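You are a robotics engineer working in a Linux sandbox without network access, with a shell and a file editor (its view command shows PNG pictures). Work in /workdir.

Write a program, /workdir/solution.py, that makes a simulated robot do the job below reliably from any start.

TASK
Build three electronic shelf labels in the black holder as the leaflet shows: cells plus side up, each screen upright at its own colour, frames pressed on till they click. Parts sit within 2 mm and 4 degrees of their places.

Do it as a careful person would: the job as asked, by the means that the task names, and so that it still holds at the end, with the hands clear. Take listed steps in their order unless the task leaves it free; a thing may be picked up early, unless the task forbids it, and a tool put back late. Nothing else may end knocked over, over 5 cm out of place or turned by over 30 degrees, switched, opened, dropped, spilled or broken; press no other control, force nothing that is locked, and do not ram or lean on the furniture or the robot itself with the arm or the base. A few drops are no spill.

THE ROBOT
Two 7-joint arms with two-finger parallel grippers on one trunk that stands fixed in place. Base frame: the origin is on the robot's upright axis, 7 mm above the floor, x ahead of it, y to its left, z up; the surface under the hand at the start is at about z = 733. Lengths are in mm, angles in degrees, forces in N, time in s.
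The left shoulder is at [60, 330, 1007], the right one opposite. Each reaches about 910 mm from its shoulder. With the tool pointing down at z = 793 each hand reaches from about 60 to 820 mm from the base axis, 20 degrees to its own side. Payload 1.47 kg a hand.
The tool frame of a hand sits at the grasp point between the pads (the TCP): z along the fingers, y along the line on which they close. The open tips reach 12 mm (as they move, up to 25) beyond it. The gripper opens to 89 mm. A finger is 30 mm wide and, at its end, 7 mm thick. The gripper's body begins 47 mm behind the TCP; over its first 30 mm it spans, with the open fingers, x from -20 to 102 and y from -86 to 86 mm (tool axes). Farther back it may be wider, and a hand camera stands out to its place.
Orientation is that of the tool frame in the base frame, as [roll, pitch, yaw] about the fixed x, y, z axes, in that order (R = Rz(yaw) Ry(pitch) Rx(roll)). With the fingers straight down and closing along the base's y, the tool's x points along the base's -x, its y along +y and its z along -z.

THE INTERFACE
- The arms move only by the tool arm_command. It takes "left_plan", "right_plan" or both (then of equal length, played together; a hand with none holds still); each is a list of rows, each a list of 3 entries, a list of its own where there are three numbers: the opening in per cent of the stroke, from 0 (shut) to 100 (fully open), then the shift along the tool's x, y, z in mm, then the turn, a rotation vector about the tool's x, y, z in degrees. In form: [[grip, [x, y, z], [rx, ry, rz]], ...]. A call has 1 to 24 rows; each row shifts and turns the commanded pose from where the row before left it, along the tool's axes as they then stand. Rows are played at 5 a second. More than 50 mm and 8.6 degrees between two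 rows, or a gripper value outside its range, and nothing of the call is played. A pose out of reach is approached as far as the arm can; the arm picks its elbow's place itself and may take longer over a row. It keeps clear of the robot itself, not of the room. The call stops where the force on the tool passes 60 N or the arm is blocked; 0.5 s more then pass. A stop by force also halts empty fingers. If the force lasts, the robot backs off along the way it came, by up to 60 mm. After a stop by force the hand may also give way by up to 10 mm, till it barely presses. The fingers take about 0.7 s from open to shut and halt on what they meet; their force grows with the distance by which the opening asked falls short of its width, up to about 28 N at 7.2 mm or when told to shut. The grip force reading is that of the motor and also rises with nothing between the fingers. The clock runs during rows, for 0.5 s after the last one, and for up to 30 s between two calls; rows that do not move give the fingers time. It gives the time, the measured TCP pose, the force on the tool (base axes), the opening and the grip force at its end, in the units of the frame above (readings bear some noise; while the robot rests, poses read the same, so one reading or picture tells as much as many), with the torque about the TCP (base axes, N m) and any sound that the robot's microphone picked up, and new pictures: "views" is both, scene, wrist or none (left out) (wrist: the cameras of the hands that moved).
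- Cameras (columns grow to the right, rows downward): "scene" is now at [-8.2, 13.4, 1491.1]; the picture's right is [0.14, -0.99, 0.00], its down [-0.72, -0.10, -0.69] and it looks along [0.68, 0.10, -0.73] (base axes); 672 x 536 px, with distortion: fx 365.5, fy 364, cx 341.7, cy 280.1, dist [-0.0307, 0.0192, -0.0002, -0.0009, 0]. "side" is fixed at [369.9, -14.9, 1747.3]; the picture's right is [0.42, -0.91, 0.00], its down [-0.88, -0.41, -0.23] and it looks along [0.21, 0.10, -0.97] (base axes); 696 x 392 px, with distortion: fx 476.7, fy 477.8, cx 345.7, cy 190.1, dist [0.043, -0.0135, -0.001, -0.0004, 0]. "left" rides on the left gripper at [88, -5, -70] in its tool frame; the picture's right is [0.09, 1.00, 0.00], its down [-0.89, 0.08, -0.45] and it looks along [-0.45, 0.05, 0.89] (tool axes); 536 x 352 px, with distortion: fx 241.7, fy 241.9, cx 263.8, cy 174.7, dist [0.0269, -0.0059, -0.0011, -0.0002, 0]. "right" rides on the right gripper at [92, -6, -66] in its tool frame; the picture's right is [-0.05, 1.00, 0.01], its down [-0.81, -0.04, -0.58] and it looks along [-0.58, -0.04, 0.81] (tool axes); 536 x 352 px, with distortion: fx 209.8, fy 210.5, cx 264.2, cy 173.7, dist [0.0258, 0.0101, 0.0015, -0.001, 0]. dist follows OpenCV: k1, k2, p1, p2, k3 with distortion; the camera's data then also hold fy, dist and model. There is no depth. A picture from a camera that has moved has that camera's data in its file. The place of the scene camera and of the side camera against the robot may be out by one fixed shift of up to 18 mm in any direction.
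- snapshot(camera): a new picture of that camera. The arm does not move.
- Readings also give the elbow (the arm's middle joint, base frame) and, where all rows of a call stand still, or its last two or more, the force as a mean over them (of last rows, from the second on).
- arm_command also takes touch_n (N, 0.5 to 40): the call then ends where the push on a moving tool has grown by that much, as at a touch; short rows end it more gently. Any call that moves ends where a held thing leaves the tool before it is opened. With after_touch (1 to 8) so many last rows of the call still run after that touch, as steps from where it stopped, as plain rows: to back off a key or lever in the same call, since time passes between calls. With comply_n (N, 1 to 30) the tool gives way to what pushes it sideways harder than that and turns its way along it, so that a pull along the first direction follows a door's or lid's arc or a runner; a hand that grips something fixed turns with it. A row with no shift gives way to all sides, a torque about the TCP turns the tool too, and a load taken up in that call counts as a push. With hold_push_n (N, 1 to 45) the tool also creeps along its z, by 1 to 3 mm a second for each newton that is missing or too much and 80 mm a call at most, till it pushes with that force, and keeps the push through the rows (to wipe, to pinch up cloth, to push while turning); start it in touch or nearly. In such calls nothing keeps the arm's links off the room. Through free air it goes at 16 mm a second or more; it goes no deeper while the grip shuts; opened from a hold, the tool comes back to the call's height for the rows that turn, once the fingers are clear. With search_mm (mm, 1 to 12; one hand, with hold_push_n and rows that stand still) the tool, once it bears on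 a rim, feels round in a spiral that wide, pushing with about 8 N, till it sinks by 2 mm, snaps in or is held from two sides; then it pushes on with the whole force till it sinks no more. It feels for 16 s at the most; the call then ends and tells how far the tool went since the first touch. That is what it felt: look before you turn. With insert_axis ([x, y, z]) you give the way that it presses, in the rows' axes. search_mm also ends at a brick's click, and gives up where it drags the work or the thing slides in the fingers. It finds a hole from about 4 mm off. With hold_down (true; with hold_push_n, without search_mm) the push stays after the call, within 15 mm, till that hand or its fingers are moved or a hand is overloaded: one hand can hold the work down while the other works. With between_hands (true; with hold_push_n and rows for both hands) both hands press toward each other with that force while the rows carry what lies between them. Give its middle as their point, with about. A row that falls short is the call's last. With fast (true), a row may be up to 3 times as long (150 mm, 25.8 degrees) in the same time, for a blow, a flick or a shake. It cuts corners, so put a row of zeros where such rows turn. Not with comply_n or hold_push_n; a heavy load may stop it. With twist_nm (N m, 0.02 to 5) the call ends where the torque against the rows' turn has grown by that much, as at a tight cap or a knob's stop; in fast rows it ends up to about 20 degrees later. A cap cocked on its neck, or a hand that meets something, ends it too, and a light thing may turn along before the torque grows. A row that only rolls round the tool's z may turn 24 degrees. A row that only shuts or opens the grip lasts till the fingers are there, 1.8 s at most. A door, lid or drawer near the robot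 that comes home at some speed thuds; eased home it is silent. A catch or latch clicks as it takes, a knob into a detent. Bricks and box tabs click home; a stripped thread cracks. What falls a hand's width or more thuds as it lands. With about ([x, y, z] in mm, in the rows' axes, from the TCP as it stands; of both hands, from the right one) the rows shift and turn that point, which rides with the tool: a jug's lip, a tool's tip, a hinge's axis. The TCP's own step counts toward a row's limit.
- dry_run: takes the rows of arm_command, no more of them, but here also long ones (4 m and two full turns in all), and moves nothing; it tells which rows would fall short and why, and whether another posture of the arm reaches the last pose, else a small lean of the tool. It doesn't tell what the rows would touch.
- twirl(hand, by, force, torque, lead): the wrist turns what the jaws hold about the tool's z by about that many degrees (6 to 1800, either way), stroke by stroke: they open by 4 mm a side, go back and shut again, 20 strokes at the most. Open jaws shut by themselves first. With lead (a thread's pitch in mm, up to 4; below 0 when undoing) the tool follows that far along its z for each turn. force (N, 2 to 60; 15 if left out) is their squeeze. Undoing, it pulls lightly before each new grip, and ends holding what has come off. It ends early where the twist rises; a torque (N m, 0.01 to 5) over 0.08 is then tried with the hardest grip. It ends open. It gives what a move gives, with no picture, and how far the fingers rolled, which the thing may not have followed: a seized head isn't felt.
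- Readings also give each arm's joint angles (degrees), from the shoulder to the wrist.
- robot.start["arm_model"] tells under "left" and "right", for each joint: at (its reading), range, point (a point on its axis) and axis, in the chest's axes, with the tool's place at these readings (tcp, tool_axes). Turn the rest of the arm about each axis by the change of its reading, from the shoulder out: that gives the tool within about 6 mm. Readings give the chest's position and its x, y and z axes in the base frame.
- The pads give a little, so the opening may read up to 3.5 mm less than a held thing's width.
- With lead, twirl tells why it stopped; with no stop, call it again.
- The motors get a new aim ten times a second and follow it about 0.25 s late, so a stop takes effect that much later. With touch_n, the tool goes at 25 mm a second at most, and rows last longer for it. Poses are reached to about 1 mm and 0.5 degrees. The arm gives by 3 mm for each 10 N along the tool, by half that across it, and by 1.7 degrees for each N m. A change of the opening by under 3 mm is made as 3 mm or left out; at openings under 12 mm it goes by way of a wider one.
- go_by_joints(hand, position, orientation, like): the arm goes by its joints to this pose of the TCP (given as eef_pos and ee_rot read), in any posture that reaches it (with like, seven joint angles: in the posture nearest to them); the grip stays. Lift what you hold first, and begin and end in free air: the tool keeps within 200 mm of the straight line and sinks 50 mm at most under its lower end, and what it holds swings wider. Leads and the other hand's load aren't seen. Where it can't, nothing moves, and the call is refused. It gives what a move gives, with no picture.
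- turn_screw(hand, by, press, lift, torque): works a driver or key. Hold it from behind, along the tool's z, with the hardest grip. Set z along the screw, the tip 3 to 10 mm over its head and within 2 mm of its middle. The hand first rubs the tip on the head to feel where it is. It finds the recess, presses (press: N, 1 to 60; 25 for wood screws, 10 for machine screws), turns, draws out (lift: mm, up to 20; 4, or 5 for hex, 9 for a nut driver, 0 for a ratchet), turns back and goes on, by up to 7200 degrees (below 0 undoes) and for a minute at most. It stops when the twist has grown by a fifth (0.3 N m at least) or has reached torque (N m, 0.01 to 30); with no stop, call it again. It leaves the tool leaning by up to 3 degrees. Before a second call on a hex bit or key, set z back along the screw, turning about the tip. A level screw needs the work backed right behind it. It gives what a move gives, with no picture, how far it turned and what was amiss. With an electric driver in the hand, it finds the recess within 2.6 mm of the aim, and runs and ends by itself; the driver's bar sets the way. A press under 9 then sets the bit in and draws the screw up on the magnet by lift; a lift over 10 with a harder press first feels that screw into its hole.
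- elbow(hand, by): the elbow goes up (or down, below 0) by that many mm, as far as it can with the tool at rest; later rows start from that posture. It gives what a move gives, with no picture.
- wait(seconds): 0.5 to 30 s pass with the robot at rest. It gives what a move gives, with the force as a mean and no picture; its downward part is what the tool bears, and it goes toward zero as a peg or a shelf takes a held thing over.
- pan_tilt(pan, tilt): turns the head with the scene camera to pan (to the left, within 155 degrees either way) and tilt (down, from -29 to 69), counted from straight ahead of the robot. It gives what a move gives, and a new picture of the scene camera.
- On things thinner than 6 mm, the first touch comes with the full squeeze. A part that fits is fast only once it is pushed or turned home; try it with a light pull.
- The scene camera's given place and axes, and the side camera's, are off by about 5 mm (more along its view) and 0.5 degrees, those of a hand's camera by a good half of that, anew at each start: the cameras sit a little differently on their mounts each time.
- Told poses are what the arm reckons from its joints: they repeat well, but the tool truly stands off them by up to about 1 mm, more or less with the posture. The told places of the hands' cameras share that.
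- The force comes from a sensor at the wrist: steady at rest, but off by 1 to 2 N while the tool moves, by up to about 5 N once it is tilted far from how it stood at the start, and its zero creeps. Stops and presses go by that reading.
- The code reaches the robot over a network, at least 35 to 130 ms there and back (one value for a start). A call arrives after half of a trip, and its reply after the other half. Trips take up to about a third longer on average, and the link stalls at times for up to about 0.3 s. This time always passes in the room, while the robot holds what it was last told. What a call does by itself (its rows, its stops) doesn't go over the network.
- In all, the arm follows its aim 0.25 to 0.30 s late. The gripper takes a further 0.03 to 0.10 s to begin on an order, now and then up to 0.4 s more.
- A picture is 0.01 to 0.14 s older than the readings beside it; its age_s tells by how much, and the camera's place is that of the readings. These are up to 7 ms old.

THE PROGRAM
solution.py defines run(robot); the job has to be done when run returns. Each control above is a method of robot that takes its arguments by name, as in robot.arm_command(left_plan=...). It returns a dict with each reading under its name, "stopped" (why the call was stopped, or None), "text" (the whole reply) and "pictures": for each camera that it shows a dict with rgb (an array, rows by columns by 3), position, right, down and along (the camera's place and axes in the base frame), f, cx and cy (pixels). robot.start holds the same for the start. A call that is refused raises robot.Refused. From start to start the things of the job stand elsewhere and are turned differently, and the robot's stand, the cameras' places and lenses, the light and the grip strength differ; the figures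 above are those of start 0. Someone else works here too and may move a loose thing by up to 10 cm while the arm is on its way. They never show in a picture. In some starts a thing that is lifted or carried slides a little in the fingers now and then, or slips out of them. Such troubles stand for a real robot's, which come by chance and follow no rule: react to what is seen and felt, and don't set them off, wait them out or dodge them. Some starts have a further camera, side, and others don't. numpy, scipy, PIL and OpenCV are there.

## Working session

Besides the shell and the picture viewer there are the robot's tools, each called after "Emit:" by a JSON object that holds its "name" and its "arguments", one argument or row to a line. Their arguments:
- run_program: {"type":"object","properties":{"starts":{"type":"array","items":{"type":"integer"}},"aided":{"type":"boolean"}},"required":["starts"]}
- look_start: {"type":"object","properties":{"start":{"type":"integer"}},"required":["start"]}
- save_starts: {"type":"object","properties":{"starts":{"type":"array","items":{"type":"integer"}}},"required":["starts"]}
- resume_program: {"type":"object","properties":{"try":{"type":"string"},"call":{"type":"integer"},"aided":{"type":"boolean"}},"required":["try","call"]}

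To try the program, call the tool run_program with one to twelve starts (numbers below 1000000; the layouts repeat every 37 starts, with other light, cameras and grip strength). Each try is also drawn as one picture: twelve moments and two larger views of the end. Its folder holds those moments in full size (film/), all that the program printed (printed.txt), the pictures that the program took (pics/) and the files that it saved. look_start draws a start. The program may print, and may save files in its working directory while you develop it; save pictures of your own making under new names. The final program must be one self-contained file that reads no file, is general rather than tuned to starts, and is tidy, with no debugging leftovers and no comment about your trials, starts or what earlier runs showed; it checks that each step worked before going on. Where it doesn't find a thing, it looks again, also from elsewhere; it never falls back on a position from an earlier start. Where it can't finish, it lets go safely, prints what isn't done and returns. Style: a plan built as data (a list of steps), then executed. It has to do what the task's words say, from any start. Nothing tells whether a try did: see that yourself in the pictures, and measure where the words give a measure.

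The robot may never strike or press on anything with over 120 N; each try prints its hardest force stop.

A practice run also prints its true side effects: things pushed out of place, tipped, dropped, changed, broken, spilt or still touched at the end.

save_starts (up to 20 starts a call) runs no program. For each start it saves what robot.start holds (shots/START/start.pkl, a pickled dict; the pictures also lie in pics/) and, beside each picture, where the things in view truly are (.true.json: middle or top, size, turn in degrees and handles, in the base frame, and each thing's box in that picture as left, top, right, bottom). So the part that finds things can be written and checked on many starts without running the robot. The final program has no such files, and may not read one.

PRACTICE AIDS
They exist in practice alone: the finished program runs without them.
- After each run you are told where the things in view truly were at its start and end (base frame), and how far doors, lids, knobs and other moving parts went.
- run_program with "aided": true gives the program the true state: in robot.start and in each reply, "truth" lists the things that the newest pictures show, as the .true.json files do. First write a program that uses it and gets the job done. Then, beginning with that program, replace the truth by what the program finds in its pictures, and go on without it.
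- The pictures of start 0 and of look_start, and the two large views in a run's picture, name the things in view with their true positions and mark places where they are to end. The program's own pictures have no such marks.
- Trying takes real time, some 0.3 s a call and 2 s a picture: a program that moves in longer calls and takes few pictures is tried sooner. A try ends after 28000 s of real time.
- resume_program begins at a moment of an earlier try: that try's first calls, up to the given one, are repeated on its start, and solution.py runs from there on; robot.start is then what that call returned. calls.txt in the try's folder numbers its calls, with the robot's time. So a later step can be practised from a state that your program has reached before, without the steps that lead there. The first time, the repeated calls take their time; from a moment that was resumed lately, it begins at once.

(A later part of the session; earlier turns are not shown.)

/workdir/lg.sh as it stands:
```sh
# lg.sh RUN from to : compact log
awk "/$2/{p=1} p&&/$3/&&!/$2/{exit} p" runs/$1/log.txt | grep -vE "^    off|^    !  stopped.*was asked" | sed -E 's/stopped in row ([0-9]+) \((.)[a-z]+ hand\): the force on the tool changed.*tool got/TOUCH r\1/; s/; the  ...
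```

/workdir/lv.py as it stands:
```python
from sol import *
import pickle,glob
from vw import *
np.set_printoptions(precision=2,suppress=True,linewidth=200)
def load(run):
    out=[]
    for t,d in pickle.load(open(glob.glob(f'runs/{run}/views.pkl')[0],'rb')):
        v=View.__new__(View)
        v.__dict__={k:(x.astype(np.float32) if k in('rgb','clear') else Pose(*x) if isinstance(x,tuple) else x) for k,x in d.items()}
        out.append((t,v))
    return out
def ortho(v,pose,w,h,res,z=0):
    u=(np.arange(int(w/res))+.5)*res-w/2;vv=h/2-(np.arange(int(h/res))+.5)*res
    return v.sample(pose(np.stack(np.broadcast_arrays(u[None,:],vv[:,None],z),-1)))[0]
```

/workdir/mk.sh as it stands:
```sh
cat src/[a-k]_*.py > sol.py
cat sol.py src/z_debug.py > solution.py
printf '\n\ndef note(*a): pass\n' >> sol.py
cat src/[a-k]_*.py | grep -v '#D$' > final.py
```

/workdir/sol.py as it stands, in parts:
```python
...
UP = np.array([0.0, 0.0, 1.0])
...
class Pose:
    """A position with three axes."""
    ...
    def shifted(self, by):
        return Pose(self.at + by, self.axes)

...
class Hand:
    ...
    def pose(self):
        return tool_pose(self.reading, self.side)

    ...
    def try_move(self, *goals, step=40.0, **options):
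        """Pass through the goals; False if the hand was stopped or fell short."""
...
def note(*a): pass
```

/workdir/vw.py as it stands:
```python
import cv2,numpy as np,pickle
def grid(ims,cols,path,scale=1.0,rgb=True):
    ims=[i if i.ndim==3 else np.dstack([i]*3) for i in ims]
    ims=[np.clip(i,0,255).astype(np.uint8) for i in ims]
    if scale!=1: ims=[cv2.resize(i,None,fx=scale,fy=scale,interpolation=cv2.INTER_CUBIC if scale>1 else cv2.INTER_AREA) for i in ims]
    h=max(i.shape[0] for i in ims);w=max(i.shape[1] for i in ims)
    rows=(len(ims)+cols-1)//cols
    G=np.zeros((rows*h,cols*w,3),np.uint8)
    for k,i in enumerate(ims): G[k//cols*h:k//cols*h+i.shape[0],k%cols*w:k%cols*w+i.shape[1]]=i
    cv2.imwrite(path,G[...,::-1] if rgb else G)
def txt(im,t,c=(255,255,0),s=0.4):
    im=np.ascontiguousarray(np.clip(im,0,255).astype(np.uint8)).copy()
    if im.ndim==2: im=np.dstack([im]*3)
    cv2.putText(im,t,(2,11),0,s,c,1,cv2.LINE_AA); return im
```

Emit:
{"name": "run_program", "arguments": {
  "starts": [59,61,62,63,64,66,71,72,73,87,91,100]
}}

```text
start 59: the program ran to its end; ended at 805 s after 600 calls; force stops 0; side effects: none; picture: runs/044_start59/film.png
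truly, at the start (base frame, mm): label back shell middle [364.0, -155.0, 741.0], turned 96.0 degrees; coin cell middle [671.0, 232.0, 753.0], turned 84.0 degrees; coin cell middle [497.0, -239.0, 753.0], turned 87.0 degrees; white price screen middle [541.0, 215.0, 753.0], turned -78.0 degrees; label back shell middle [448.0, 191.0, 741.0], turned -90.0 degrees; coin cell middle [727.0, 214.0, 753.0], turned 38.0 degrees; coin cell middle [554.0, -235.0, 753.0], turned -99.0 degrees; yellow price screen middle [504.0, 17.0, 753.0], turned 81.0 degrees; label back shell middle [470.0, -92.0, 741.0], turned 76.0 degrees; coin cell middle [784.0, 191.0, 753.0], turned 74.0 degrees; coin cell middle [615.0, -232.0, 753.0], turned -107.0 degrees; red price screen middle [523.0, 119.0, 753.0], turned -85.0 degrees; label front frame middle [380.0, -64.0, 739.0], turned 9.0 degrees; label front frame middle [487.0, 291.0, 739.0], turned 68.0 degrees; label front frame middle [415.0, 58.0, 739.0], turned 57.0 degrees; sign post middle [501.0, -326.0, 814.0], turned -92.0 degrees
truly, at the end (base frame, mm): label back shell middle [675.0, 112.0, 750.0], turned 76.0 degrees; coin cell middle [655.0, 28.0, 750.0], turned 60.0 degrees; white price screen middle [675.0, 112.0, 756.0], turned -104.0 degrees; label back shell middle [627.0, -85.0, 750.0], turned -104.0 degrees; coin cell middle [672.0, 97.0, 750.0], turned 13.0 degrees; coin cell middle [630.0, -70.0, 750.0], turned -70.0 degrees; yellow price screen middle [651.0, 13.0, 756.0], turned -104.0 degrees; label back shell middle [651.0, 14.0, 750.0], turned 76.0 degrees; coin cell middle [647.0, -1.0, 750.0], turned 49.0 degrees; coin cell middle [623.0, -100.0, 750.0], turned -77.0 degrees; red price screen middle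 [627.0, -85.0, 756.0], turned -104.0 degrees; label front frame middle [675.0, 112.0, 758.0], turned 76.0 degrees; label front frame middle [651.0, 14.0, 758.0], turned 76.0 degrees; label front frame middle [627.0, -85.0, 758.0], turned 76.0 degrees; sign post middle [501.0, -326.0, 814.0], turned -92.0 degrees; white tile rail middle [430.0, -503.0, 742.0], turned -104.0 degrees
All three labels are built and their frames have clicked.

start 61: the program ran to its end; ended at 833 s after 601 calls; force stops 0; side effects: none; picture: runs/044_start61/film.png
truly, at the start (base frame, mm): label back shell middle [518.0, 258.0, 748.0], turned -70.0 degrees; coin cell middle [608.0, 269.0, 759.0], turned 88.0 degrees; coin cell middle [593.0, -198.0, 759.0], turned 89.0 degrees; white price screen middle [575.0, -53.0, 760.0], turned -73.0 degrees; label back shell middle [469.0, 33.0, 748.0], turned 54.0 degrees; coin cell middle [671.0, 271.0, 759.0], turned -70.0 degrees; coin cell middle [648.0, -199.0, 759.0], turned -101.0 degrees; yellow price screen middle [574.0, 51.0, 760.0], turned -73.0 degrees; label back shell middle [512.0, -210.0, 748.0], turned 66.0 degrees; coin cell middle [725.0, 273.0, 759.0], turned -59.0 degrees; coin cell middle [704.0, -200.0, 759.0], turned -68.0 degrees; red price screen middle [571.0, 145.0, 760.0], turned 72.0 degrees; label front frame middle [455.0, -103.0, 747.0], turned -14.0 degrees; label front frame middle [418.0, -229.0, 747.0], turned -122.0 degrees; label front frame middle [478.0, 154.0, 747.0], turned -122.0 degrees; screen board middle [574.0, 46.0, 750.0], turned -86.0 degrees
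truly, at the end (base frame, mm): label back shell middle [684.0, 53.0, 757.0], turned -91.0 degrees; coin cell middle [684.0, 38.0, 757.0], turned 62.0 degrees; coin cell middle [687.0, 164.0, 757.0], turned 115.0 degrees; white price screen middle [686.0, 150.0, 762.0], turned -91.0 degrees; label back shell middle [682.0, -43.0, 757.0], turned 89.0 degrees; coin cell middle [684.0, 67.0, 757.0], turned -98.0 degrees; coin cell middle [681.0, -58.0, 757.0], turned -73.0 degrees; yellow price screen middle [684.0, 53.0, 762.0], turned -91.0 degrees; label back shell middle [686.0, 150.0, 757.0], turned 89.0 degrees; coin cell middle [686.0, 135.0, 757.0], turned -83.0 degrees; coin cell middle [682.0, -29.0, 757.0], turned -46.0 degrees; red price screen middle [682.0, -43.0, 762.0], turned -91.0 degrees; label front frame middle [682.0, -43.0, 764.0], turned -91.0 degrees; label front frame middle [684.0, 53.0, 764.0], turned -91.0 degrees; label front frame middle [686.0, 150.0, 764.0], turned -91.0 degrees; green header board middle [467.0, -367.0, 785.0], turned -97.0 degrees
All three labels are built and their frames have clicked.

start 62: the program ran to its end; ended at 923 s after 654 calls; force stops 0; side effects: none; picture: runs/044_start62/film.png
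truly, at the start (base frame, mm): label back shell middle [456.0, 186.0, 739.0], turned -97.0 degrees; coin cell middle [576.0, 190.0, 749.0], turned 83.0 degrees; coin cell middle [690.0, -288.0, 749.0], turned -108.0 degrees; white price screen middle [593.0, -37.0, 749.0], turned -63.0 degrees; label back shell middle [453.0, 72.0, 739.0], turned -84.0 degrees; coin cell middle [638.0, 185.0, 749.0], turned 88.0 degrees; coin cell middle [747.0, -292.0, 749.0], turned 99.0 degrees; yellow price screen middle [620.0, -133.0, 749.0], turned -88.0 degrees; label back shell middle [508.0, -311.0, 739.0], turned 77.0 degrees; coin cell middle [701.0, 185.0, 749.0], turned -88.0 degrees; coin cell middle [808.0, -292.0, 749.0], turned -55.0 degrees; red price screen middle [574.0, 75.0, 749.0], turned 88.0 degrees; label front frame middle [527.0, -135.0, 737.0], turned -59.0 degrees; label front frame middle [521.0, -36.0, 737.0], turned 95.0 degrees; label front frame middle [612.0, -260.0, 737.0], turned 96.0 degrees; cell board middle [638.0, 187.0, 739.0], turned -94.0 degrees
truly, at the end (base frame, mm): label back shell middle [697.0, 77.0, 747.0], turned -84.0 degrees; coin cell middle [706.0, -6.0, 747.0], turned 52.0 degrees; coin cell middle [714.0, -101.0, 747.0], turned -76.0 degrees; white price screen middle [698.0, 77.0, 752.0], turned -84.0 degrees; label back shell middle [716.0, -116.0, 747.0], turned -84.0 degrees; coin cell middle [699.0, 62.0, 747.0], turned 66.0 degrees; coin cell middle [717.0, -131.0, 747.0], turned 126.0 degrees; yellow price screen middle [707.0, -21.0, 752.0], turned -84.0 degrees; label back shell middle [707.0, -20.0, 747.0], turned 96.0 degrees; coin cell middle [696.0, 91.0, 747.0], turned -110.0 degrees; coin cell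 middle [708.0, -35.0, 747.0], turned -29.0 degrees; red price screen middle [716.0, -116.0, 752.0], turned -85.0 degrees; label front frame middle [716.0, -116.0, 754.0], turned -84.0 degrees; label front frame middle [697.0, 77.0, 754.0], turned 96.0 degrees; label front frame middle [707.0, -20.0, 754.0], turned 96.0 degrees; green header board middle [524.0, -510.0, 770.0], turned -82.0 degrees
fit a frame in label 2: the part does not go down into its seat
All three labels are built and their frames have clicked.

start 63: the program ran to its end; ended at 862 s after 615 calls; force stops 0; side effects: none; picture: runs/044_start63/film.png
truly, at the start (base frame, mm): label back shell middle [417.0, 124.0, 755.0], turned -113.0 degrees; coin cell middle [541.0, 113.0, 765.0], turned 72.0 degrees; coin cell middle [513.0, -359.0, 765.0], turned 107.0 degrees; white price screen middle [562.0, 25.0, 767.0], turned 42.0 degrees; label back shell middle [471.0, 48.0, 755.0], turned -109.0 degrees; coin cell middle [592.0, 112.0, 765.0], turned 87.0 degrees; coin cell middle [560.0, -343.0, 765.0], turned 125.0 degrees; yellow price screen middle [513.0, -152.0, 767.0], turned 87.0 degrees; label back shell middle [408.0, -350.0, 755.0], turned 112.0 degrees; coin cell middle [648.0, 116.0, 765.0], turned 95.0 degrees; coin cell middle [607.0, -316.0, 765.0], turned -53.0 degrees; red price screen middle [538.0, -68.0, 767.0], turned -114.0 degrees; label front frame middle [395.0, -171.0, 753.0], turned 68.0 degrees; label front frame middle [380.0, -48.0, 753.0], turned -97.0 degrees; label front frame middle [400.0, -260.0, 753.0], turned -151.0 degrees; sign post middle [557.0, -441.0, 835.0], turned -71.0 degrees
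truly, at the end (base frame, mm): label back shell middle [641.0, -18.0, 762.0], turned -99.0 degrees; coin cell middle [624.0, -124.0, 763.0], turned 41.0 degrees; coin cell middle [639.0, -32.0, 763.0], turned 144.0 degrees; white price screen middle [641.0, -18.0, 768.0], turned -99.0 degrees; label back shell middle [626.0, -110.0, 762.0], turned -99.0 degrees; coin cell middle [614.0, -189.0, 763.0], turned 60.0 degrees; coin cell middle [629.0, -96.0, 763.0], turned 152.0 degrees; yellow price screen middle [626.0, -110.0, 768.0], turned -99.0 degrees; label back shell middle [612.0, -203.0, 762.0], turned -99.0 degrees; coin cell middle [644.0, -5.0, 763.0], turned 72.0 degrees; coin cell middle [610.0, -217.0, 763.0], turned -32.0 degrees; red price screen middle [612.0, -203.0, 768.0], turned -98.0 degrees; label front frame middle [641.0, -18.0, 770.0], turned 81.0 degrees; label front frame middle [612.0, -203.0, 770.0], turned -99.0 degrees; label front frame middle [626.0, -110.0, 770.0], turned -99.0 degrees; sign post middle [557.0, -441.0, 835.0], turned -71.0 degrees
All three labels are built and their frames have clicked.

start 64: the program ran to its end; ended at 806 s after 581 calls; force stops 0; side effects: none; picture: runs/044_start64/film.png
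truly, at the start (base frame, mm): label back shell middle [427.0, -265.0, 739.0], turned 74.0 degrees; coin cell middle [657.0, 160.0, 750.0], turned 58.0 degrees; coin cell middle [501.0, -259.0, 750.0], turned 83.0 degrees; white price screen middle [540.0, 14.0, 750.0], turned -126.0 degrees; label back shell middle [459.0, 60.0, 739.0], turned -121.0 degrees; coin cell middle [708.0, 134.0, 750.0], turned -107.0 degrees; coin cell middle [550.0, -281.0, 750.0], turned 73.0 degrees; yellow price screen middle [503.0, -74.0, 750.0], turned -102.0 degrees; label back shell middle [418.0, -49.0, 739.0], turned -117.0 degrees; coin cell middle [753.0, 99.0, 750.0], turned 69.0 degrees; coin cell middle [602.0, -298.0, 750.0], turned -92.0 degrees; red price screen middle [581.0, 95.0, 750.0], turned -94.0 degrees; label front frame middle [474.0, -174.0, 737.0], turned 161.0 degrees; label front frame middle [381.0, -192.0, 737.0], turned -114.0 degrees; label front frame middle [483.0, 207.0, 737.0], turned -113.0 degrees; screen board middle [543.0, 10.0, 740.0], turned -117.0 degrees
truly, at the end (base frame, mm): label back shell middle [679.0, 23.0, 747.0], turned 76.0 degrees; coin cell middle [676.0, 9.0, 747.0], turned 112.0 degrees; white price screen middle [679.0, 24.0, 753.0], turned -104.0 degrees; label back shell middle [632.0, -164.0, 747.0], turned -104.0 degrees; coin cell middle [653.0, -84.0, 747.0], turned -131.0 degrees; coin cell middle [629.0, -178.0, 747.0], turned 102.0 degrees; yellow price screen middle [656.0, -69.0, 753.0], turned -104.0 degrees; label back shell middle [656.0, -70.0, 747.0], turned -104.0 degrees; coin cell middle [683.0, 37.0, 747.0], turned 50.0 degrees; coin cell middle [636.0, -150.0, 747.0], turned -68.0 degrees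; red price screen middle [632.0, -164.0, 753.0], turned -105.0 degrees; label front frame middle [632.0, -164.0, 754.0], turned 76.0 degrees; label front frame middle [656.0, -70.0, 754.0], turned -105.0 degrees; label front frame middle [679.0, 23.0, 754.0], turned -104.0 degrees; sign post middle [527.0, -376.0, 817.0], turned -120.0 degrees; green header board middle [337.0, -404.0, 771.0], turned -126.0 degrees
All three labels are built and their frames have clicked.

start 66: the program ran to its end; ended at 920 s after 657 calls; force stops 0; side effects: none; picture: runs/044_start66/film.png
truly, at the start (base frame, mm): label back shell middle [471.0, 229.0, 737.0], turned -75.0 degrees; coin cell middle [605.0, 234.0, 747.0], turned -91.0 degrees; coin cell middle [580.0, -255.0, 747.0], turned -112.0 degrees; white price screen middle [543.0, 21.0, 748.0], turned 79.0 degrees; label back shell middle [446.0, 115.0, 737.0], turned -110.0 degrees; coin cell middle [663.0, 232.0, 747.0], turned -63.0 degrees; coin cell middle [633.0, -280.0, 747.0], turned 89.0 degrees; yellow price screen middle [555.0, 121.0, 748.0], turned -100.0 degrees; label back shell middle [454.0, 16.0, 737.0], turned -97.0 degrees; coin cell middle [715.0, 224.0, 747.0], turned -78.0 degrees; coin cell middle [683.0, -292.0, 747.0], turned -89.0 degrees; red price screen middle [542.0, -73.0, 748.0], turned 89.0 degrees; label front frame middle [403.0, -73.0, 735.0], turned 154.0 degrees; label front frame middle [330.0, -193.0, 735.0], turned 72.0 degrees; label front frame middle [464.0, -218.0, 735.0], turned -141.0 degrees; sign post middle [512.0, -335.0, 808.0], turned -105.0 degrees
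truly, at the end (base frame, mm): label back shell middle [651.0, 68.0, 744.0], turned -102.0 degrees; coin cell middle [629.0, -38.0, 745.0], turned -122.0 degrees; coin cell middle [654.0, 82.0, 745.0], turned -90.0 degrees; white price screen middle [651.0, 68.0, 750.0], turned -102.0 degrees; label back shell middle [613.0, -116.0, 744.0], turned -102.0 degrees; coin cell middle [616.0, -102.0, 745.0], turned -93.0 degrees; coin cell middle [635.0, -11.0, 745.0], turned 113.0 degrees; yellow price screen middle [632.0, -25.0, 750.0], turned -102.0 degrees; label back shell middle [632.0, -24.0, 744.0], turned -102.0 degrees; coin cell middle [610.0, -130.0, 745.0], turned -105.0 degrees; coin cell middle [648.0, 54.0, 745.0], turned -67.0 degrees; red price screen middle [613.0, -116.0, 750.0], turned -102.0 degrees; label front frame middle [632.0, -24.0, 752.0], turned 78.0 degrees; label front frame middle [613.0, -116.0, 752.0], turned 78.0 degrees; label front frame middle [651.0, 68.0, 752.0], turned -102.0 degrees; spacer sleeve middle [478.0, -417.0, 753.0], turned -95.0 degrees
All three labels are built and their frames have clicked.

start 71: the program ran to its end; ended at 1119 s after 721 calls; force stops 0; side effects: none; picture: runs/044_start71/film.png
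truly, at the start (base frame, mm): label back shell middle [465.0, 128.0, 755.0], turned -73.0 degrees; coin cell middle [600.0, 105.0, 766.0], turned -59.0 degrees; coin cell middle [649.0, -343.0, 766.0], turned 139.0 degrees; white price screen middle [546.0, 44.0, 768.0], turned 75.0 degrees; label back shell middle [437.0, 17.0, 755.0], turned -102.0 degrees; coin cell middle [652.0, 122.0, 766.0], turned -72.0 degrees; coin cell middle [703.0, -319.0, 766.0], turned 105.0 degrees; yellow price screen middle [515.0, -139.0, 768.0], turned -124.0 degrees; label back shell middle [428.0, -99.0, 755.0], turned -100.0 degrees; coin cell middle [702.0, 144.0, 766.0], turned 112.0 degrees; coin cell middle [748.0, -297.0, 766.0], turned -68.0 degrees; red price screen middle [527.0, -54.0, 768.0], turned 102.0 degrees; label front frame middle [425.0, -203.0, 753.0], turned 158.0 degrees; label front frame middle [451.0, -383.0, 753.0], turned -2.0 degrees; label front frame middle [576.0, -298.0, 753.0], turned 149.0 degrees; screen board middle [530.0, -51.0, 757.0], turned -100.0 degrees
truly, at the end (base frame, mm): label back shell middle [676.0, -88.0, 764.0], turned -91.0 degrees; coin cell middle [677.0, -73.0, 764.0], turned -82.0 degrees; coin cell middle [675.0, -203.0, 764.0], turned 169.0 degrees; white price screen middle [677.0, 12.0, 769.0], turned -91.0 degrees; label back shell middle [677.0, 12.0, 764.0], turned -91.0 degrees; coin cell middle [677.0, -3.0, 764.0], turned -100.0 degrees; coin cell middle [677.0, -104.0, 764.0], turned 131.0 degrees; yellow price screen middle [677.0, -88.0, 769.0], turned -91.0 degrees; label back shell middle [675.0, -188.0, 764.0], turned -91.0 degrees; coin cell middle [678.0, 27.0, 764.0], turned 88.0 degrees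; coin cell middle [675.0, -173.0, 764.0], turned -47.0 degrees; red price screen middle [674.0, -188.0, 769.0], turned -91.0 degrees; label front frame middle [676.0, -88.0, 771.0], turned 89.0 degrees; label front frame middle [675.0, -188.0, 771.0], turned 89.0 degrees; label front frame middle [677.0, 12.0, 771.0], turned 89.0 degrees; green header board middle [422.0, -522.0, 788.0], turned -98.0 degrees
All three labels are built and their frames have clicked.

start 72: the program ran to its end; ended at 863 s after 608 calls; force stops 0; side effects: none; picture: runs/044_start72/film.png
truly, at the start (base frame, mm): label back shell middle [538.0, 149.0, 747.0], turned -88.0 degrees; coin cell middle [679.0, 156.0, 758.0], turned -96.0 degrees; coin cell middle [633.0, -326.0, 758.0], turned 51.0 degrees; white price screen middle [587.0, -97.0, 760.0], turned 45.0 degrees; label back shell middle [466.0, 44.0, 747.0], turned -100.0 degrees; coin cell middle [732.0, 156.0, 758.0], turned -87.0 degrees; coin cell middle [691.0, -332.0, 758.0], turned -102.0 degrees; yellow price screen middle [556.0, -180.0, 760.0], turned 76.0 degrees; label back shell middle [466.0, -99.0, 747.0], turned -88.0 degrees; coin cell middle [793.0, 156.0, 758.0], turned 89.0 degrees; coin cell middle [744.0, -347.0, 758.0], turned -94.0 degrees; red price screen middle [629.0, -6.0, 760.0], turned -90.0 degrees; label front frame middle [441.0, -221.0, 746.0], turned -145.0 degrees; label front frame middle [410.0, -321.0, 746.0], turned -102.0 degrees; label front frame middle [515.0, -269.0, 746.0], turned -123.0 degrees; sign post middle [635.0, -416.0, 824.0], turned -118.0 degrees
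truly, at the end (base frame, mm): label back shell middle [690.0, -189.0, 755.0], turned -98.0 degrees; coin cell middle [715.0, -16.0, 756.0], turned -125.0 degrees; coin cell middle [688.0, -203.0, 756.0], turned 74.0 degrees; white price screen middle [717.0, -1.0, 761.0], turned -98.0 degrees; label back shell middle [717.0, -2.0, 755.0], turned -98.0 degrees; coin cell middle [719.0, 12.0, 756.0], turned -112.0 degrees; coin cell middle [692.0, -175.0, 756.0], turned -67.0 degrees; yellow price screen middle [703.0, -95.0, 761.0], turned -98.0 degrees; label back shell middle [703.0, -95.0, 755.0], turned -98.0 degrees; coin cell middle [705.0, -81.0, 756.0], turned 63.0 degrees; coin cell middle [701.0, -109.0, 756.0], turned -71.0 degrees; red price screen middle [689.0, -189.0, 761.0], turned -98.0 degrees; label front frame middle [717.0, -2.0, 763.0], turned -98.0 degrees; label front frame middle [703.0, -95.0, 763.0], turned -98.0 degrees; label front frame middle [690.0, -189.0, 763.0], turned -98.0 degrees; green header board middle [397.0, -500.0, 780.0], turned -101.0 degrees
All three labels are built and their frames have clicked.

start 73: the program ran to its end; ended at 949 s after 674 calls; force stops 0; side effects: none; picture: runs/044_start73/film.png
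truly, at the start (base frame, mm): label back shell middle [431.0, 360.0, 741.0], turned -89.0 degrees; coin cell middle [635.0, 378.0, 754.0], turned -70.0 degrees; coin cell middle [714.0, -61.0, 754.0], turned 80.0 degrees; white price screen middle [575.0, 315.0, 753.0], turned -83.0 degrees; label back shell middle [455.0, 261.0, 741.0], turned -89.0 degrees; coin cell middle [680.0, 403.0, 754.0], turned 144.0 degrees; coin cell middle [757.0, -39.0, 754.0], turned -70.0 degrees; yellow price screen middle [596.0, 216.0, 753.0], turned 103.0 degrees; label back shell middle [469.0, 147.0, 741.0], turned -69.0 degrees; coin cell middle [727.0, 430.0, 754.0], turned -51.0 degrees; coin cell middle [806.0, -11.0, 754.0], turned -56.0 degrees; red price screen middle [619.0, 124.0, 753.0], turned -53.0 degrees; label front frame middle [534.0, 50.0, 739.0], turned 73.0 degrees; label front frame middle [515.0, -83.0, 739.0], turned 115.0 degrees; label front frame middle [617.0, -3.0, 739.0], turned -90.0 degrees; thumb nut middle [603.0, -134.0, 742.0], turned -111.0 degrees
truly, at the end (base frame, mm): label back shell middle [690.0, 292.0, 750.0], turned -79.0 degrees; coin cell middle [726.0, 107.0, 750.0], turned -90.0 degrees; white price screen middle [690.0, 291.0, 756.0], turned -79.0 degrees; label back shell middle [709.0, 191.0, 750.0], turned -79.0 degrees; coin cell middle [731.0, 77.0, 750.0], turned 121.0 degrees; coin cell middle [693.0, 276.0, 750.0], turned -45.0 degrees; yellow price screen middle [709.0, 192.0, 756.0], turned -79.0 degrees; label back shell middle [729.0, 92.0, 750.0], turned -80.0 degrees; coin cell middle [712.0, 176.0, 750.0], turned -71.0 degrees; coin cell middle [687.0, 306.0, 750.0], turned -34.0 degrees; red price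 screen middle [729.0, 92.0, 756.0], turned -79.0 degrees; label front frame middle [690.0, 292.0, 758.0], turned 101.0 degrees; label front frame middle [709.0, 191.0, 758.0], turned 101.0 degrees; label front frame middle [729.0, 92.0, 758.0], turned -80.0 degrees; folded blue t-shirt middle [549.0, 604.0, 765.0], turned -78.0 degrees; folded blue t-shirt middle [554.0, 610.0, 745.0], turned -81.0 degrees
All three labels are built and their frames have clicked.

start 87: the program ran to its end; ended at 912 s after 646 calls; force stops 0; side effects: none; picture: runs/044_start87/film.png
truly, at the start (base frame, mm): label back shell middle [589.0, -109.0, 736.0], turned -10.0 degrees; coin cell middle [613.0, 314.0, 747.0], turned 86.0 degrees; coin cell middle [703.0, -136.0, 747.0], turned -96.0 degrees; white price screen middle [679.0, 99.0, 748.0], turned -90.0 degrees; label back shell middle [549.0, 202.0, 736.0], turned -92.0 degrees; coin cell middle [678.0, 308.0, 747.0], turned -84.0 degrees; coin cell middle [757.0, -156.0, 747.0], turned 76.0 degrees; yellow price screen middle [676.0, -3.0, 748.0], turned 105.0 degrees; label back shell middle [553.0, 85.0, 736.0], turned -99.0 degrees; coin cell middle [737.0, 300.0, 747.0], turned 90.0 degrees; coin cell middle [819.0, -177.0, 747.0], turned 72.0 degrees; red price screen middle [684.0, 210.0, 748.0], turned 113.0 degrees; label front frame middle [516.0, -66.0, 734.0], turned -99.0 degrees; label front frame middle [542.0, -177.0, 734.0], turned 7.0 degrees; label front frame middle [501.0, 289.0, 734.0], turned -81.0 degrees; thumb nut middle [626.0, -259.0, 737.0], turned -68.0 degrees
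truly, at the end (base frame, mm): label back shell middle [761.0, 3.0, 744.0], turned -87.0 degrees; coin cell middle [755.0, 109.0, 744.0], turned 50.0 degrees; coin cell middle [756.0, 81.0, 744.0], turned -69.0 degrees; white price screen middle [751.0, 186.0, 749.0], turned -87.0 degrees; label back shell middle [751.0, 187.0, 744.0], turned -87.0 degrees; coin cell middle [750.0, 201.0, 744.0], turned -113.0 degrees; coin cell middle [762.0, -11.0, 744.0], turned 103.0 degrees; yellow price screen middle [755.0, 94.0, 749.0], turned -87.0 degrees; label back shell middle [756.0, 95.0, 744.0], turned -87.0 degrees; coin cell middle [751.0, 173.0, 744.0], turned 65.0 degrees; coin cell middle [760.0, 17.0, 744.0], turned 102.0 degrees; red price screen middle [761.0, 3.0, 749.0], turned -86.0 degrees; label front frame middle [761.0, 3.0, 751.0], turned -87.0 degrees; label front frame middle [756.0, 95.0, 751.0], turned 93.0 degrees; label front frame middle [751.0, 187.0, 751.0], turned -87.0 degrees; green header board middle [548.0, -384.0, 769.0], turned -86.0 degrees
All three labels are built and their frames have clicked.

start 91: the program ran to its end; ended at 969 s after 669 calls; force stops 0; side effects: none; picture: runs/044_start91/film.png
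truly, at the start (base frame, mm): label back shell middle [480.0, 200.0, 756.0], turned -83.0 degrees; coin cell middle [610.0, 184.0, 767.0], turned 86.0 degrees; coin cell middle [637.0, -298.0, 767.0], turned 109.0 degrees; white price screen middle [596.0, -156.0, 768.0], turned 74.0 degrees; label back shell middle [477.0, 101.0, 756.0], turned -83.0 degrees; coin cell middle [662.0, 174.0, 767.0], turned 59.0 degrees; coin cell middle [694.0, -296.0, 767.0], turned 100.0 degrees; yellow price screen middle [564.0, 49.0, 768.0], turned 99.0 degrees; label back shell middle [453.0, 3.0, 756.0], turned -91.0 degrees; coin cell middle [718.0, 166.0, 767.0], turned 85.0 degrees; coin cell middle [750.0, -296.0, 767.0], turned 72.0 degrees; red price screen middle [576.0, -51.0, 768.0], turned 79.0 degrees; label front frame middle [448.0, -91.0, 754.0], turned -164.0 degrees; label front frame middle [418.0, -199.0, 754.0], turned -93.0 degrees; label front frame middle [497.0, -284.0, 754.0], turned -5.0 degrees; cell board middle [665.0, 174.0, 757.0], turned -100.0 degrees
truly, at the end (base frame, mm): label back shell middle [703.0, 49.0, 764.0], turned -96.0 degrees; coin cell middle [695.0, -31.0, 764.0], turned 57.0 degrees; coin cell middle [681.0, -154.0, 764.0], turned 137.0 degrees; white price screen middle [703.0, 49.0, 769.0], turned -96.0 degrees; label back shell middle [682.0, -140.0, 764.0], turned -96.0 degrees; coin cell middle [701.0, 35.0, 764.0], turned 38.0 degrees; coin cell middle [684.0, -126.0, 764.0], turned 128.0 degrees; yellow price screen middle [693.0, -45.0, 769.0], turned -96.0 degrees; label back shell middle [693.0, -45.0, 764.0], turned -96.0 degrees; coin cell middle [704.0, 64.0, 764.0], turned 59.0 degrees; coin cell middle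 [692.0, -60.0, 764.0], turned 94.0 degrees; red price screen middle [683.0, -139.0, 769.0], turned -96.0 degrees; label front frame middle [703.0, 49.0, 771.0], turned -96.0 degrees; label front frame middle [693.0, -45.0, 771.0], turned -96.0 degrees; label front frame middle [682.0, -140.0, 771.0], turned -96.0 degrees; green header board middle [406.0, -428.0, 789.0], turned -105.0 degrees
All three labels are built and their frames have clicked.

start 100: the program ran to its end; ended at 813 s after 591 calls; force stops 0; side effects: none; picture: runs/044_start100/film.png
truly, at the start (base frame, mm): label back shell middle [417.0, 124.0, 755.0], turned -113.0 degrees; coin cell middle [541.0, 113.0, 765.0], turned 72.0 degrees; coin cell middle [513.0, -359.0, 765.0], turned 107.0 degrees; white price screen middle [562.0, 25.0, 767.0], turned 42.0 degrees; label back shell middle [471.0, 48.0, 755.0], turned -109.0 degrees; coin cell middle [592.0, 112.0, 765.0], turned 87.0 degrees; coin cell middle [560.0, -343.0, 765.0], turned 125.0 degrees; yellow price screen middle [513.0, -152.0, 767.0], turned 87.0 degrees; label back shell middle [408.0, -350.0, 755.0], turned 112.0 degrees; coin cell middle [648.0, 116.0, 765.0], turned 95.0 degrees; coin cell middle [607.0, -316.0, 765.0], turned -53.0 degrees; red price screen middle [538.0, -68.0, 767.0], turned -114.0 degrees; label front frame middle [395.0, -171.0, 753.0], turned 68.0 degrees; label front frame middle [380.0, -48.0, 753.0], turned -97.0 degrees; label front frame middle [400.0, -260.0, 753.0], turned -151.0 degrees; thumb nut middle [395.0, -432.0, 756.0], turned -78.0 degrees
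truly, at the end (base frame, mm): label back shell middle [626.0, -111.0, 762.0], turned -99.0 degrees; coin cell middle [638.0, -31.0, 763.0], turned 43.0 degrees; coin cell middle [609.0, -217.0, 763.0], turned 139.0 degrees; white price screen middle [641.0, -17.0, 768.0], turned -99.0 degrees; label back shell middle [641.0, -17.0, 762.0], turned -99.0 degrees; coin cell middle [629.0, -97.0, 763.0], turned 60.0 degrees; coin cell middle [614.0, -189.0, 763.0], turned 152.0 degrees; yellow price screen middle [627.0, -111.0, 768.0], turned -99.0 degrees; label back shell middle [612.0, -203.0, 762.0], turned -99.0 degrees; coin cell middle [643.0, -3.0, 763.0], turned 72.0 degrees; coin cell middle [624.0, -125.0, 763.0], turned -34.0 degrees; red price screen middle [612.0, -203.0, 768.0], turned -99.0 degrees; label front frame middle [626.0, -111.0, 770.0], turned 81.0 degrees; label front frame middle [612.0, -203.0, 770.0], turned -99.0 degrees; label front frame middle [641.0, -17.0, 770.0], turned -99.0 degrees; sign post middle [557.0, -441.0, 835.0], turned -71.0 degrees
All three labels are built and their frames have clicked.
```

```bash
cd /workdir; python st.py 044 | cut -c1-190
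```

```text
044_start59 scale ['106.22'] cells 0.3/1 0.2/1 0.2/1 0.2/1 0.1/1 0.3/1 | scr -0.1 -0.1 -0.2 | top  | snaps 3 surveys 4 legs 15
044_start61 scale ['101.29'] cells 0.1/1 0.1/1 0.0/1 0.1/1 0.2/1 0.1/1 | scr 0.0 0.0 -0.1 | top  | snaps 3 surveys 4 legs 15
     frame2 714.30  in hand 0.76 [-1.39 -0.57 -3.24] [3.89 0.12 0.01]
044_start62 scale ['102.48'] cells 0.2/2 0.2/1 -0.1/1 -0.1/1 0.2/2 -0.0/1 | scr 0.0 -0.3 -0.2 -0.1 | top  | snaps 3 surveys 4 legs 16
     frame1 686.60  in hand 0.53 [-0.23 0.14 0.38] [-0.09 -0.01 0.33]
     frame2 727.40 >> fit a frame in label 2: the part does not go down into its seat
044_start63 scale ['98.94'] cells 0.2/1 -0.5/1 -1.1/1 -0.4/1 -0.6/1 -0.4/1 | scr -0.2 -0.4 -0.8 | top -0.4 -0.5 -0.6 -0.4 | snaps 3 surveys 4 legs 15
044_start64 scale ['101.85'] cells 0.1/2 0.0/1 0.2/1 0.1/1 0.3/1 -0.1/1 | scr -0.1 -0.1 0.0 | top  | snaps 3 surveys 4 legs 15
044_start66 scale ['98.77'] cells 0.2/1 0.3/1 0.3/2 0.1/1 -0.0/1 0.1/1 | scr -0.3 -0.0 0.2 | top 1.0 0.9 1.0 0.8 | snaps 3 surveys 4 legs 16
     frame1 670.00  confirm 0.02 [-1.63 1.09 -9.37] h -9.11 0.00
044_start71 scale ['105.84'] cells 0.6/2 0.3/1 0.6/2 0.3/1 0.5/2 0.3/1 | scr 0.2 -0.1 -0.8 | top 1.5 | snaps 3 surveys 8 legs 21
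044_start72 scale ['99.61'] cells -0.1/1 0.1/1 0.2/1 0.1/1 0.3/1 0.1/1 | scr 0.1 0.0 0.0 | top  | snaps 3 surveys 4 legs 15
044_start73 scale ['107.16'] cells 0.4/2 0.3/1 0.6/2 0.4/2 0.6/2 0.2/1 | scr -0.0 -0.0 -0.1 | top 1.2 1.2 1.5 1.1 1.5 | snaps 3 surveys 4 legs 15
     frame3 790.20  in hand 0.63 [-0.03 0.26 -3.8 ] [ 2.22 -0.17 0.14]
044_start87 scale ['97.46'] cells 0.5/2 0.3/1 0.3/1 0.4/2 0.1/1 0.1/1 | scr 0.1 0.6 0.1 | top  | snaps 3 surveys 4 legs 18
     screen3 664.70  in hand 0.98 [ 0.26 -0.06 -1.07] [ 6.33 -0.07 -0.08]
     frame1 755.70  in hand 0.73 [ 0.04 1.76 -2.62] [2.53 0.02 0.05]
044_start91 scale ['100.74'] cells 0.2/1 0.1/1 0.2/1 -0.4/1 -0.3/1 -0.2/1 | scr -0.2 -0.2 -0.4 | top 1.0 0.9 1.0 | snaps 3 surveys 5 legs 17
     shell1 117.50  confirm 0.19 [ -0.89 -4.81 -11.06] h -10.74 0.00
     screen3 660.70  confirm 0.59 [-5.54 -1.88 11.76] h 12.14 0.00
044_start100 scale ['98.69'] cells 0.1/1 0.2/1 0.2/1 0.1/1 0.1/2 0.1/1 | scr -0.1 -0.1 0.1 | top  | snaps 3 surveys 4 legs 16
     shell1 119.00  confirm 0.06 [-0.1 1.16 -6.19] h -5.92 0.00
```

```bash
cd /workdir; cat > ends.py <<'E'
"ends.py PREFIX: the holder in each run's last hand-camera pictures"
from lv import *
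import sys
ims=[]
for r in sorted(glob.glob(f'runs/{sys.argv[1]}*'),key=lambda r:int(r.split('start')[1])):
    V=load(r[5:]);v=[v for t,v in V if t=='view_over' and v.ctx.get('seat')==('frame',0,0)][-1]
    ims.append(txt(ortho(v,Pose(*v.ctx['holder']),330,100,1.0,12),r[14:]))
grid(ims,3,'v/a.png')
E
python ends.py 044
```

```text
(no output)
```

View /workdir/v/a.png

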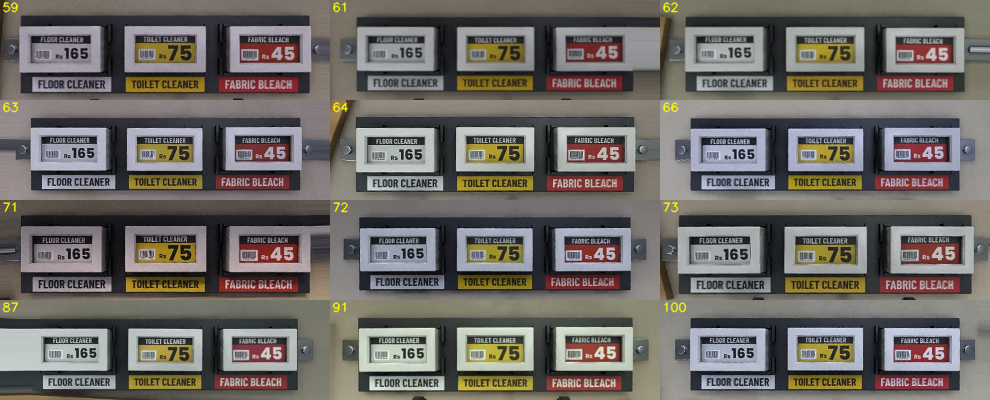

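```bash
cd /workdir; sh lg.sh 044_start62 "fit a frame in label 2" "fit a frame in label 3" 120 | grep -E "view.*(place|hover)|in hand|down|holder|grip|SEATED" | head -24; grep -E "^fit|seen|  leg|dry" runs/044_start71/log.txt | sed -E 's/ +/ /g; s/\.0,/,/g' | cut -c1-170 | grep -B1 -A2 -E "seen|dry" | head -44
```

```text
 grip -0.17 [0.7 -0.7 -0.5] depth 4.97
 [view 86] place 747.60
 in hand 0.69 [-0.01 -0.2 0.9 ] [0.06 -0. -0.11]
 SEATED screen 0.82 [-0.32 -0.31 0.02] [0. 0. -0.02]
 holder 0.88 [0.26 0.17 0.32] shell 0.56 [-0.42 0.19 -0.14] 0.03
 [view 87] hover 750.90
 in hand 0.73 [0.45 0.75 0.07] [-2.64 -0.13 -0.23]
 down [0.68 0.18 8.07] [0.7 -0.7 0.3]
 down [-0.12 0.18 9.47] [0.6 -0.6 -0.4]
 down [0.19 0.29 9.87] [0.6 -0.7 -0.4]
 down [0.58 -0.01 8.87] [0.6 -1. 0.2]
 down [-0.11 -0.02 8.47] [0.6 -0.8 0.2]
>> fit a frame in label 2: the part does not go down into its seat
 down [0.6 -0.07 7.15] [0.8 -0.9 0.2]
 SEATED screen 0.74 [0.84 0.65 -0.01] [0. 0. -0.07]
 grip -0.17 [0.8 -0.9 -0.5] depth 5.32
 [view 91] place 832.70
 in hand 0.67 [0.57 0.14 0.33] [0.63 -0.02 -0.12]
 SEATED screen 0.72 [0.49 0.43 -0.18] [0. 0. 0.03]
 holder 0.88 [0.42 0.16 0.47] shell 0.62 [0.05 0.36 -0.09] -0.12
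 [view 92] hover 836.10
 in hand 0.79 [-0.02 0.29 -0.33] [-0.54 -0.09 0.05]
 down [0.14 0.36 0.55] [0.8 -1.1 0.2]
 SEATED frame 0.81 [0.17 0.79 -0.2 ] [0. 0. 0.04]
shell seen [(428, -99, '', 0.87), (464, 129, '', 0.83), (437, 17, '', 0.81)]
cell seen [(648, -343, '', 0.97), (702, -320, '', 0.95), (600, 104, '', 0.94), (701, 144, '', 0.92), (747, -298, '', 0.92), (651, 123, '', 0.91)]
screen seen [(514, -139, 'yellow', 0.98), (546, 44, 'white', 0.97), (527, -53, 'red', 0.75)]
frame seen [(575, -298, '', 0.98), (425, -202, '', 0.96), (451, -383, '', 0.8)]
fit a shell in label 1 126.60
 leg left cost 0.12 lean 20.00 twist 28.02 [436.82 16.6 757.3 ] [676.95 12.51 766.16]
--
 leg left cost 9.22 lean 35.00 twist -130.25 [526.53 -53.16 769.11] [ 674.53 -188.89 771.66]
 dry row 5, 6 (row 5: the arm is stretched; short by 103.0 mm and 0.0 degrees; another posture of the arm reaches the last pose)
 leg left cost 9.46 lean 20.00 twist 49.60 [526.53 -53.16 769.11] [427.5 -99.84 754.1 ]
 leg right cost 0.08 lean 20.00 twist -21.42 [427.5 -99.84 754.1 ] [ 674.53 -188.89 771.66]
--
 leg right cost 0.59 lean 20.00 twist -83.48 [ 450.78 -382.8 757.56] [ 674.53 -188.89 775.47]
frame seen [(451, -383, '', 0.79)]
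 leg right cost 0.59 lean 20.00 twist -83.49 [ 450.59 -382.54 757.42] [ 674.53 -188.89 775.47]
frame seen [(451, -384, '', 0.79)]
 leg right cost 0.59 lean 20.00 twist -83.49 [ 450.62 -383.5 756.77] [ 674.53 -188.89 775.47]
frame seen [(447, -384, '', 0.88)]
 leg right cost 0.59 lean 20.00 twist -83.17 [ 447.45 -384.06 754.32] [ 674.53 -188.89 775.47]
frame seen [(445, -385, '', 0.83)]
 leg right cost 0.58 lean 20.00 twist -82.81 [ 444.88 -385.47 749.87] [ 674.53 -188.89 775.47]
```

```bash
cd /workdir; sh lg.sh 044_start71 "fit a frame in label 3" "press frame 1" 120 | grep -E "view.*(approach)|confirm|near|grip" | head -14; sh lg.sh 044_start62 "view 87" "view 88" 120 | head -14; python - <<'E'
from lv import *
V=load('044_start71');I=[i for i,(t,v) in enumerate(V) if t=='approach' and v.ctx['seat']==('frame',1,0)]
W=load('044_start62')
grid([txt(V[I[0]][1].rgb,'71'),txt(W[87][1].rgb,'62')],2,'v/a.png')
E
```

```text
 [view 91] approach 814.60
 confirm 0.95 [-0.24 -0.81 -0.51] h -0.23 0.00
 [view 97] approach 867.30
 confirm 0.92 [-0.04 -1.01 -0.38] h -0.23 0.00
 [view 103] approach 919.90
 confirm 0.93 [-0.18 -0.07 0.57] h 0.06 0.00
 [view 109] approach 972.90
 confirm 0.92 [2.95 0.78 2.67] h -0.29 0.00
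 [view 115] approach 1023.40
 confirm 0.91 [5.38 2.02 7.22] h -0.19 0.00
 [view 116] approach 1027.20
 near 0.70 [0.17 0.35 0.01]
 grip 0.22 [-0.4 -0.1 0.3] depth 5.46
 [view 87] hover 750.90
 in hand 0.73 [0.45 0.75 0.07] [-2.64 -0.13 -0.23]
 down [0.68 0.18 8.07] [0.7 -0.7 0.3]
 down [-0.12 0.18 9.47] [0.6 -0.6 -0.4]
 down [0.19 0.29 9.87] [0.6 -0.7 -0.4]
 down [0.58 -0.01 8.87] [0.6 -1. 0.2]
 down [-0.11 -0.02 8.47] [0.6 -0.8 0.2]
>> fit a frame in label 2: the part does not go down into its seat
 down [0.6 -0.07 7.15] [0.8 -0.9 0.2]
fit a frame in label 2 792.20
```

View /workdir/v/a.png

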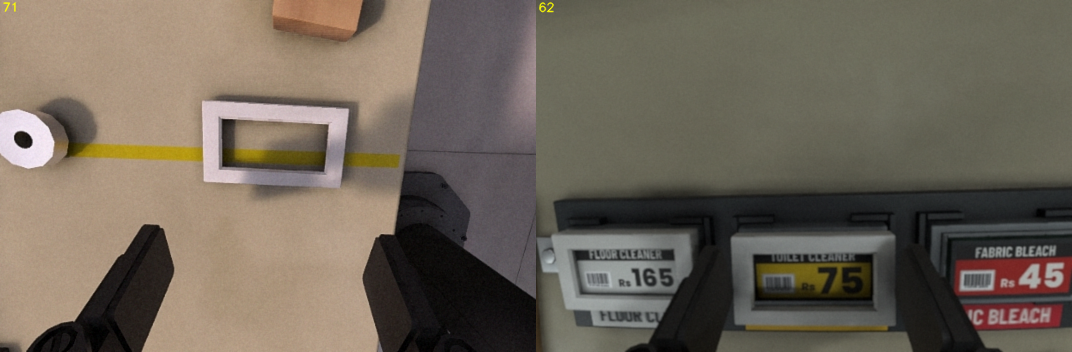

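```bash
cd /workdir; grep -E " 75[0-9]\.[0-9] s" runs/044_start62/calls.txt | head -8; cat > exp/f3.py <<'E'
def experiment(b):
    h=min(b.hands,key=lambda h:h.pose.at[2]);h.asked_opening=0;top=h.pose
    def st(t): note(t,(h.pose.at-top.at),h.force,h.opening,h.reading[h.side+'_finger_force'],str(h.reading['stopped'])[:16])
    for up,f in((0,3),(0,3),(0,5),(20,3),(20,2),(20,3),(20,5)):
        h.try_move(top.shifted(up*UP));st('at')
        h.try_move(top.shifted((up-7)*UP),step=1,touch_n=f);st('  down %d'%f)
E
python mkexp.py 044_start62 exp/f3.py
```

```text
539 750.0 s arm_command
540 750.9 s arm_command
541 751.0 s snapshot
542 752.1 s arm_command
543 753.1 s arm_command
544 754.2 s arm_command
545 756.0 s arm_command
546 757.2 s arm_command
```

Emit:
{"name": "resume_program", "arguments": {
  "try": "044_start62",
  "call": 544
}}

```text
start 62: the program ran to its end; ended at 774 s after 14 calls; force stops 0; side effects: el frame is still touched; picture: runs/045_start62/film.png
truly, at the start (base frame, mm): label back shell middle [456.0, 186.0, 739.0], turned -97.0 degrees; coin cell middle [576.0, 190.0, 749.0], turned 83.0 degrees; coin cell middle [690.0, -288.0, 749.0], turned -108.0 degrees; white price screen middle [593.0, -37.0, 749.0], turned -63.0 degrees; label back shell middle [453.0, 72.0, 739.0], turned -84.0 degrees; coin cell middle [638.0, 185.0, 749.0], turned 88.0 degrees; coin cell middle [747.0, -292.0, 749.0], turned 99.0 degrees; yellow price screen middle [620.0, -133.0, 749.0], turned -88.0 degrees; label back shell middle [508.0, -311.0, 739.0], turned 77.0 degrees; coin cell middle [701.0, 185.0, 749.0], turned -88.0 degrees; coin cell middle [808.0, -292.0, 749.0], turned -55.0 degrees; red price screen middle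 [574.0, 75.0, 749.0], turned 88.0 degrees; label front frame middle [527.0, -135.0, 737.0], turned -59.0 degrees; label front frame middle [521.0, -36.0, 737.0], turned 95.0 degrees; label front frame middle [612.0, -260.0, 737.0], turned 96.0 degrees; cell board middle [638.0, 187.0, 739.0], turned -94.0 degrees
truly, at the end (base frame, mm): label back shell middle [697.0, 77.0, 747.0], turned -84.0 degrees; coin cell middle [705.0, -6.0, 747.0], turned 52.0 degrees; coin cell middle [714.0, -102.0, 747.0], turned -76.0 degrees; white price screen middle [698.0, 77.0, 752.0], turned -84.0 degrees; label back shell middle [716.0, -117.0, 747.0], turned -84.0 degrees; coin cell middle [699.0, 62.0, 747.0], turned 66.0 degrees; coin cell middle [717.0, -131.0, 747.0], turned 126.0 degrees; yellow price screen middle [706.0, -21.0, 752.0], turned -84.0 degrees; label back shell middle [706.0, -21.0, 747.0], turned 96.0 degrees; coin cell middle [696.0, 91.0, 747.0], turned -110.0 degrees; coin cell middle [708.0, -35.0, 747.0], turned -29.0 degrees; red price screen middle [716.0, -117.0, 752.0], turned -84.0 degrees; label front frame middle [527.0, -135.0, 737.0], turned -59.0 degrees; label front frame middle [697.0, 77.0, 754.0], turned 96.0 degrees; label front frame middle [707.0, -20.0, 773.0], turned 96.0 degrees; screen board middle [597.0, -32.0, 740.0], turned -78.0 degrees
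```

```bash
cd /workdir; cat runs/045_start62/log.txt | sed -E 's/ +/ /g'; echo; grep -h "  down \[" runs/03[78]_*/log.txt runs/04[124]_*/log.txt | sed -E 's/[][]/ /g' | awk '{print int($4+10.5)-10}' | sort -n | uniq -c | awk '{printf "%s:%s ",$2,$1}'
```

```text
at [0. 0. 0.2] [ 0.7 -0.7 -1. ] 75.60 26.20 None
 down 3 [ 0.5 0. -2.2] [ 0.8 -0.9 0.5] 75.60 26.00 stopped in row 7
at [-1. -0.6 -0.4] [ 0.6 -0.8 -0.4] 75.60 26.10 None
 down 3 [ 0.2 -0.1 -3. ] [ 0.5 -0.5 0.4] 75.60 26.60 stopped in row 7
at [-1.3 -0.1 -0.2] [ 0.5 -0.5 -0.7] 75.60 26.60 None
 off [-0.6 0.2 2.3] [-0.25 -0.33 0.1 ] [26.6, 51.0, 0.3, 78.8, -13.8, 33.3, 31.6]
 down 5 [-0.6 0.2 -4.7] [ 0.5 -0.9 3.1] 75.60 26.20 None
 off [-1.6 -0.6 -4.6] [-0.23 0.38 0.14] [26.1, 49.0, 1.1, 78.5, -13.1, 36.1, 30.6]
at [-1.6 -0.6 15.4] [ 0.5 -0.9 -1. ] 75.60 26.70 None
 off [2.5 0.1 2.3] [ 0.29 -0.07 -0.2 ] [25.9, 49.4, 1.1, 78.0, -12.9, 35.5, 30.7]
 down 3 [ 2.5 0.1 15.3] [ 0.9 -0.6 -0.2] 75.60 26.40 None
at [-1.1 0.2 19.6] [ 0.5 -1.3 -0.9] 75.60 25.70 None
 down 2 [-0.5 0.6 13. ] [ 0.8 -0.8 -0.5] 75.60 26.00 None
at [-0.8 0.5 20.5] [ 0.6 -0.9 -0.6] 75.60 25.80 None
 down 3 [-0.5 -0.1 13.2] [ 0.7 -0.8 -0.5] 75.60 26.10 None
at [-0.5 -0.1 19.4] [ 0.8 -0.8 -0.6] 75.60 26.30 None
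 down 5 [-0.3 -0.2 12.7] [ 0.6 -0.8 -0.3] 75.60 26.60 None

-4:1 -3:1 -2:2 -1:10 0:133 1:99 2:62 3:45 4:18 5:6 6:4 7:4 8:3 9:4 10:2 11:5 
```

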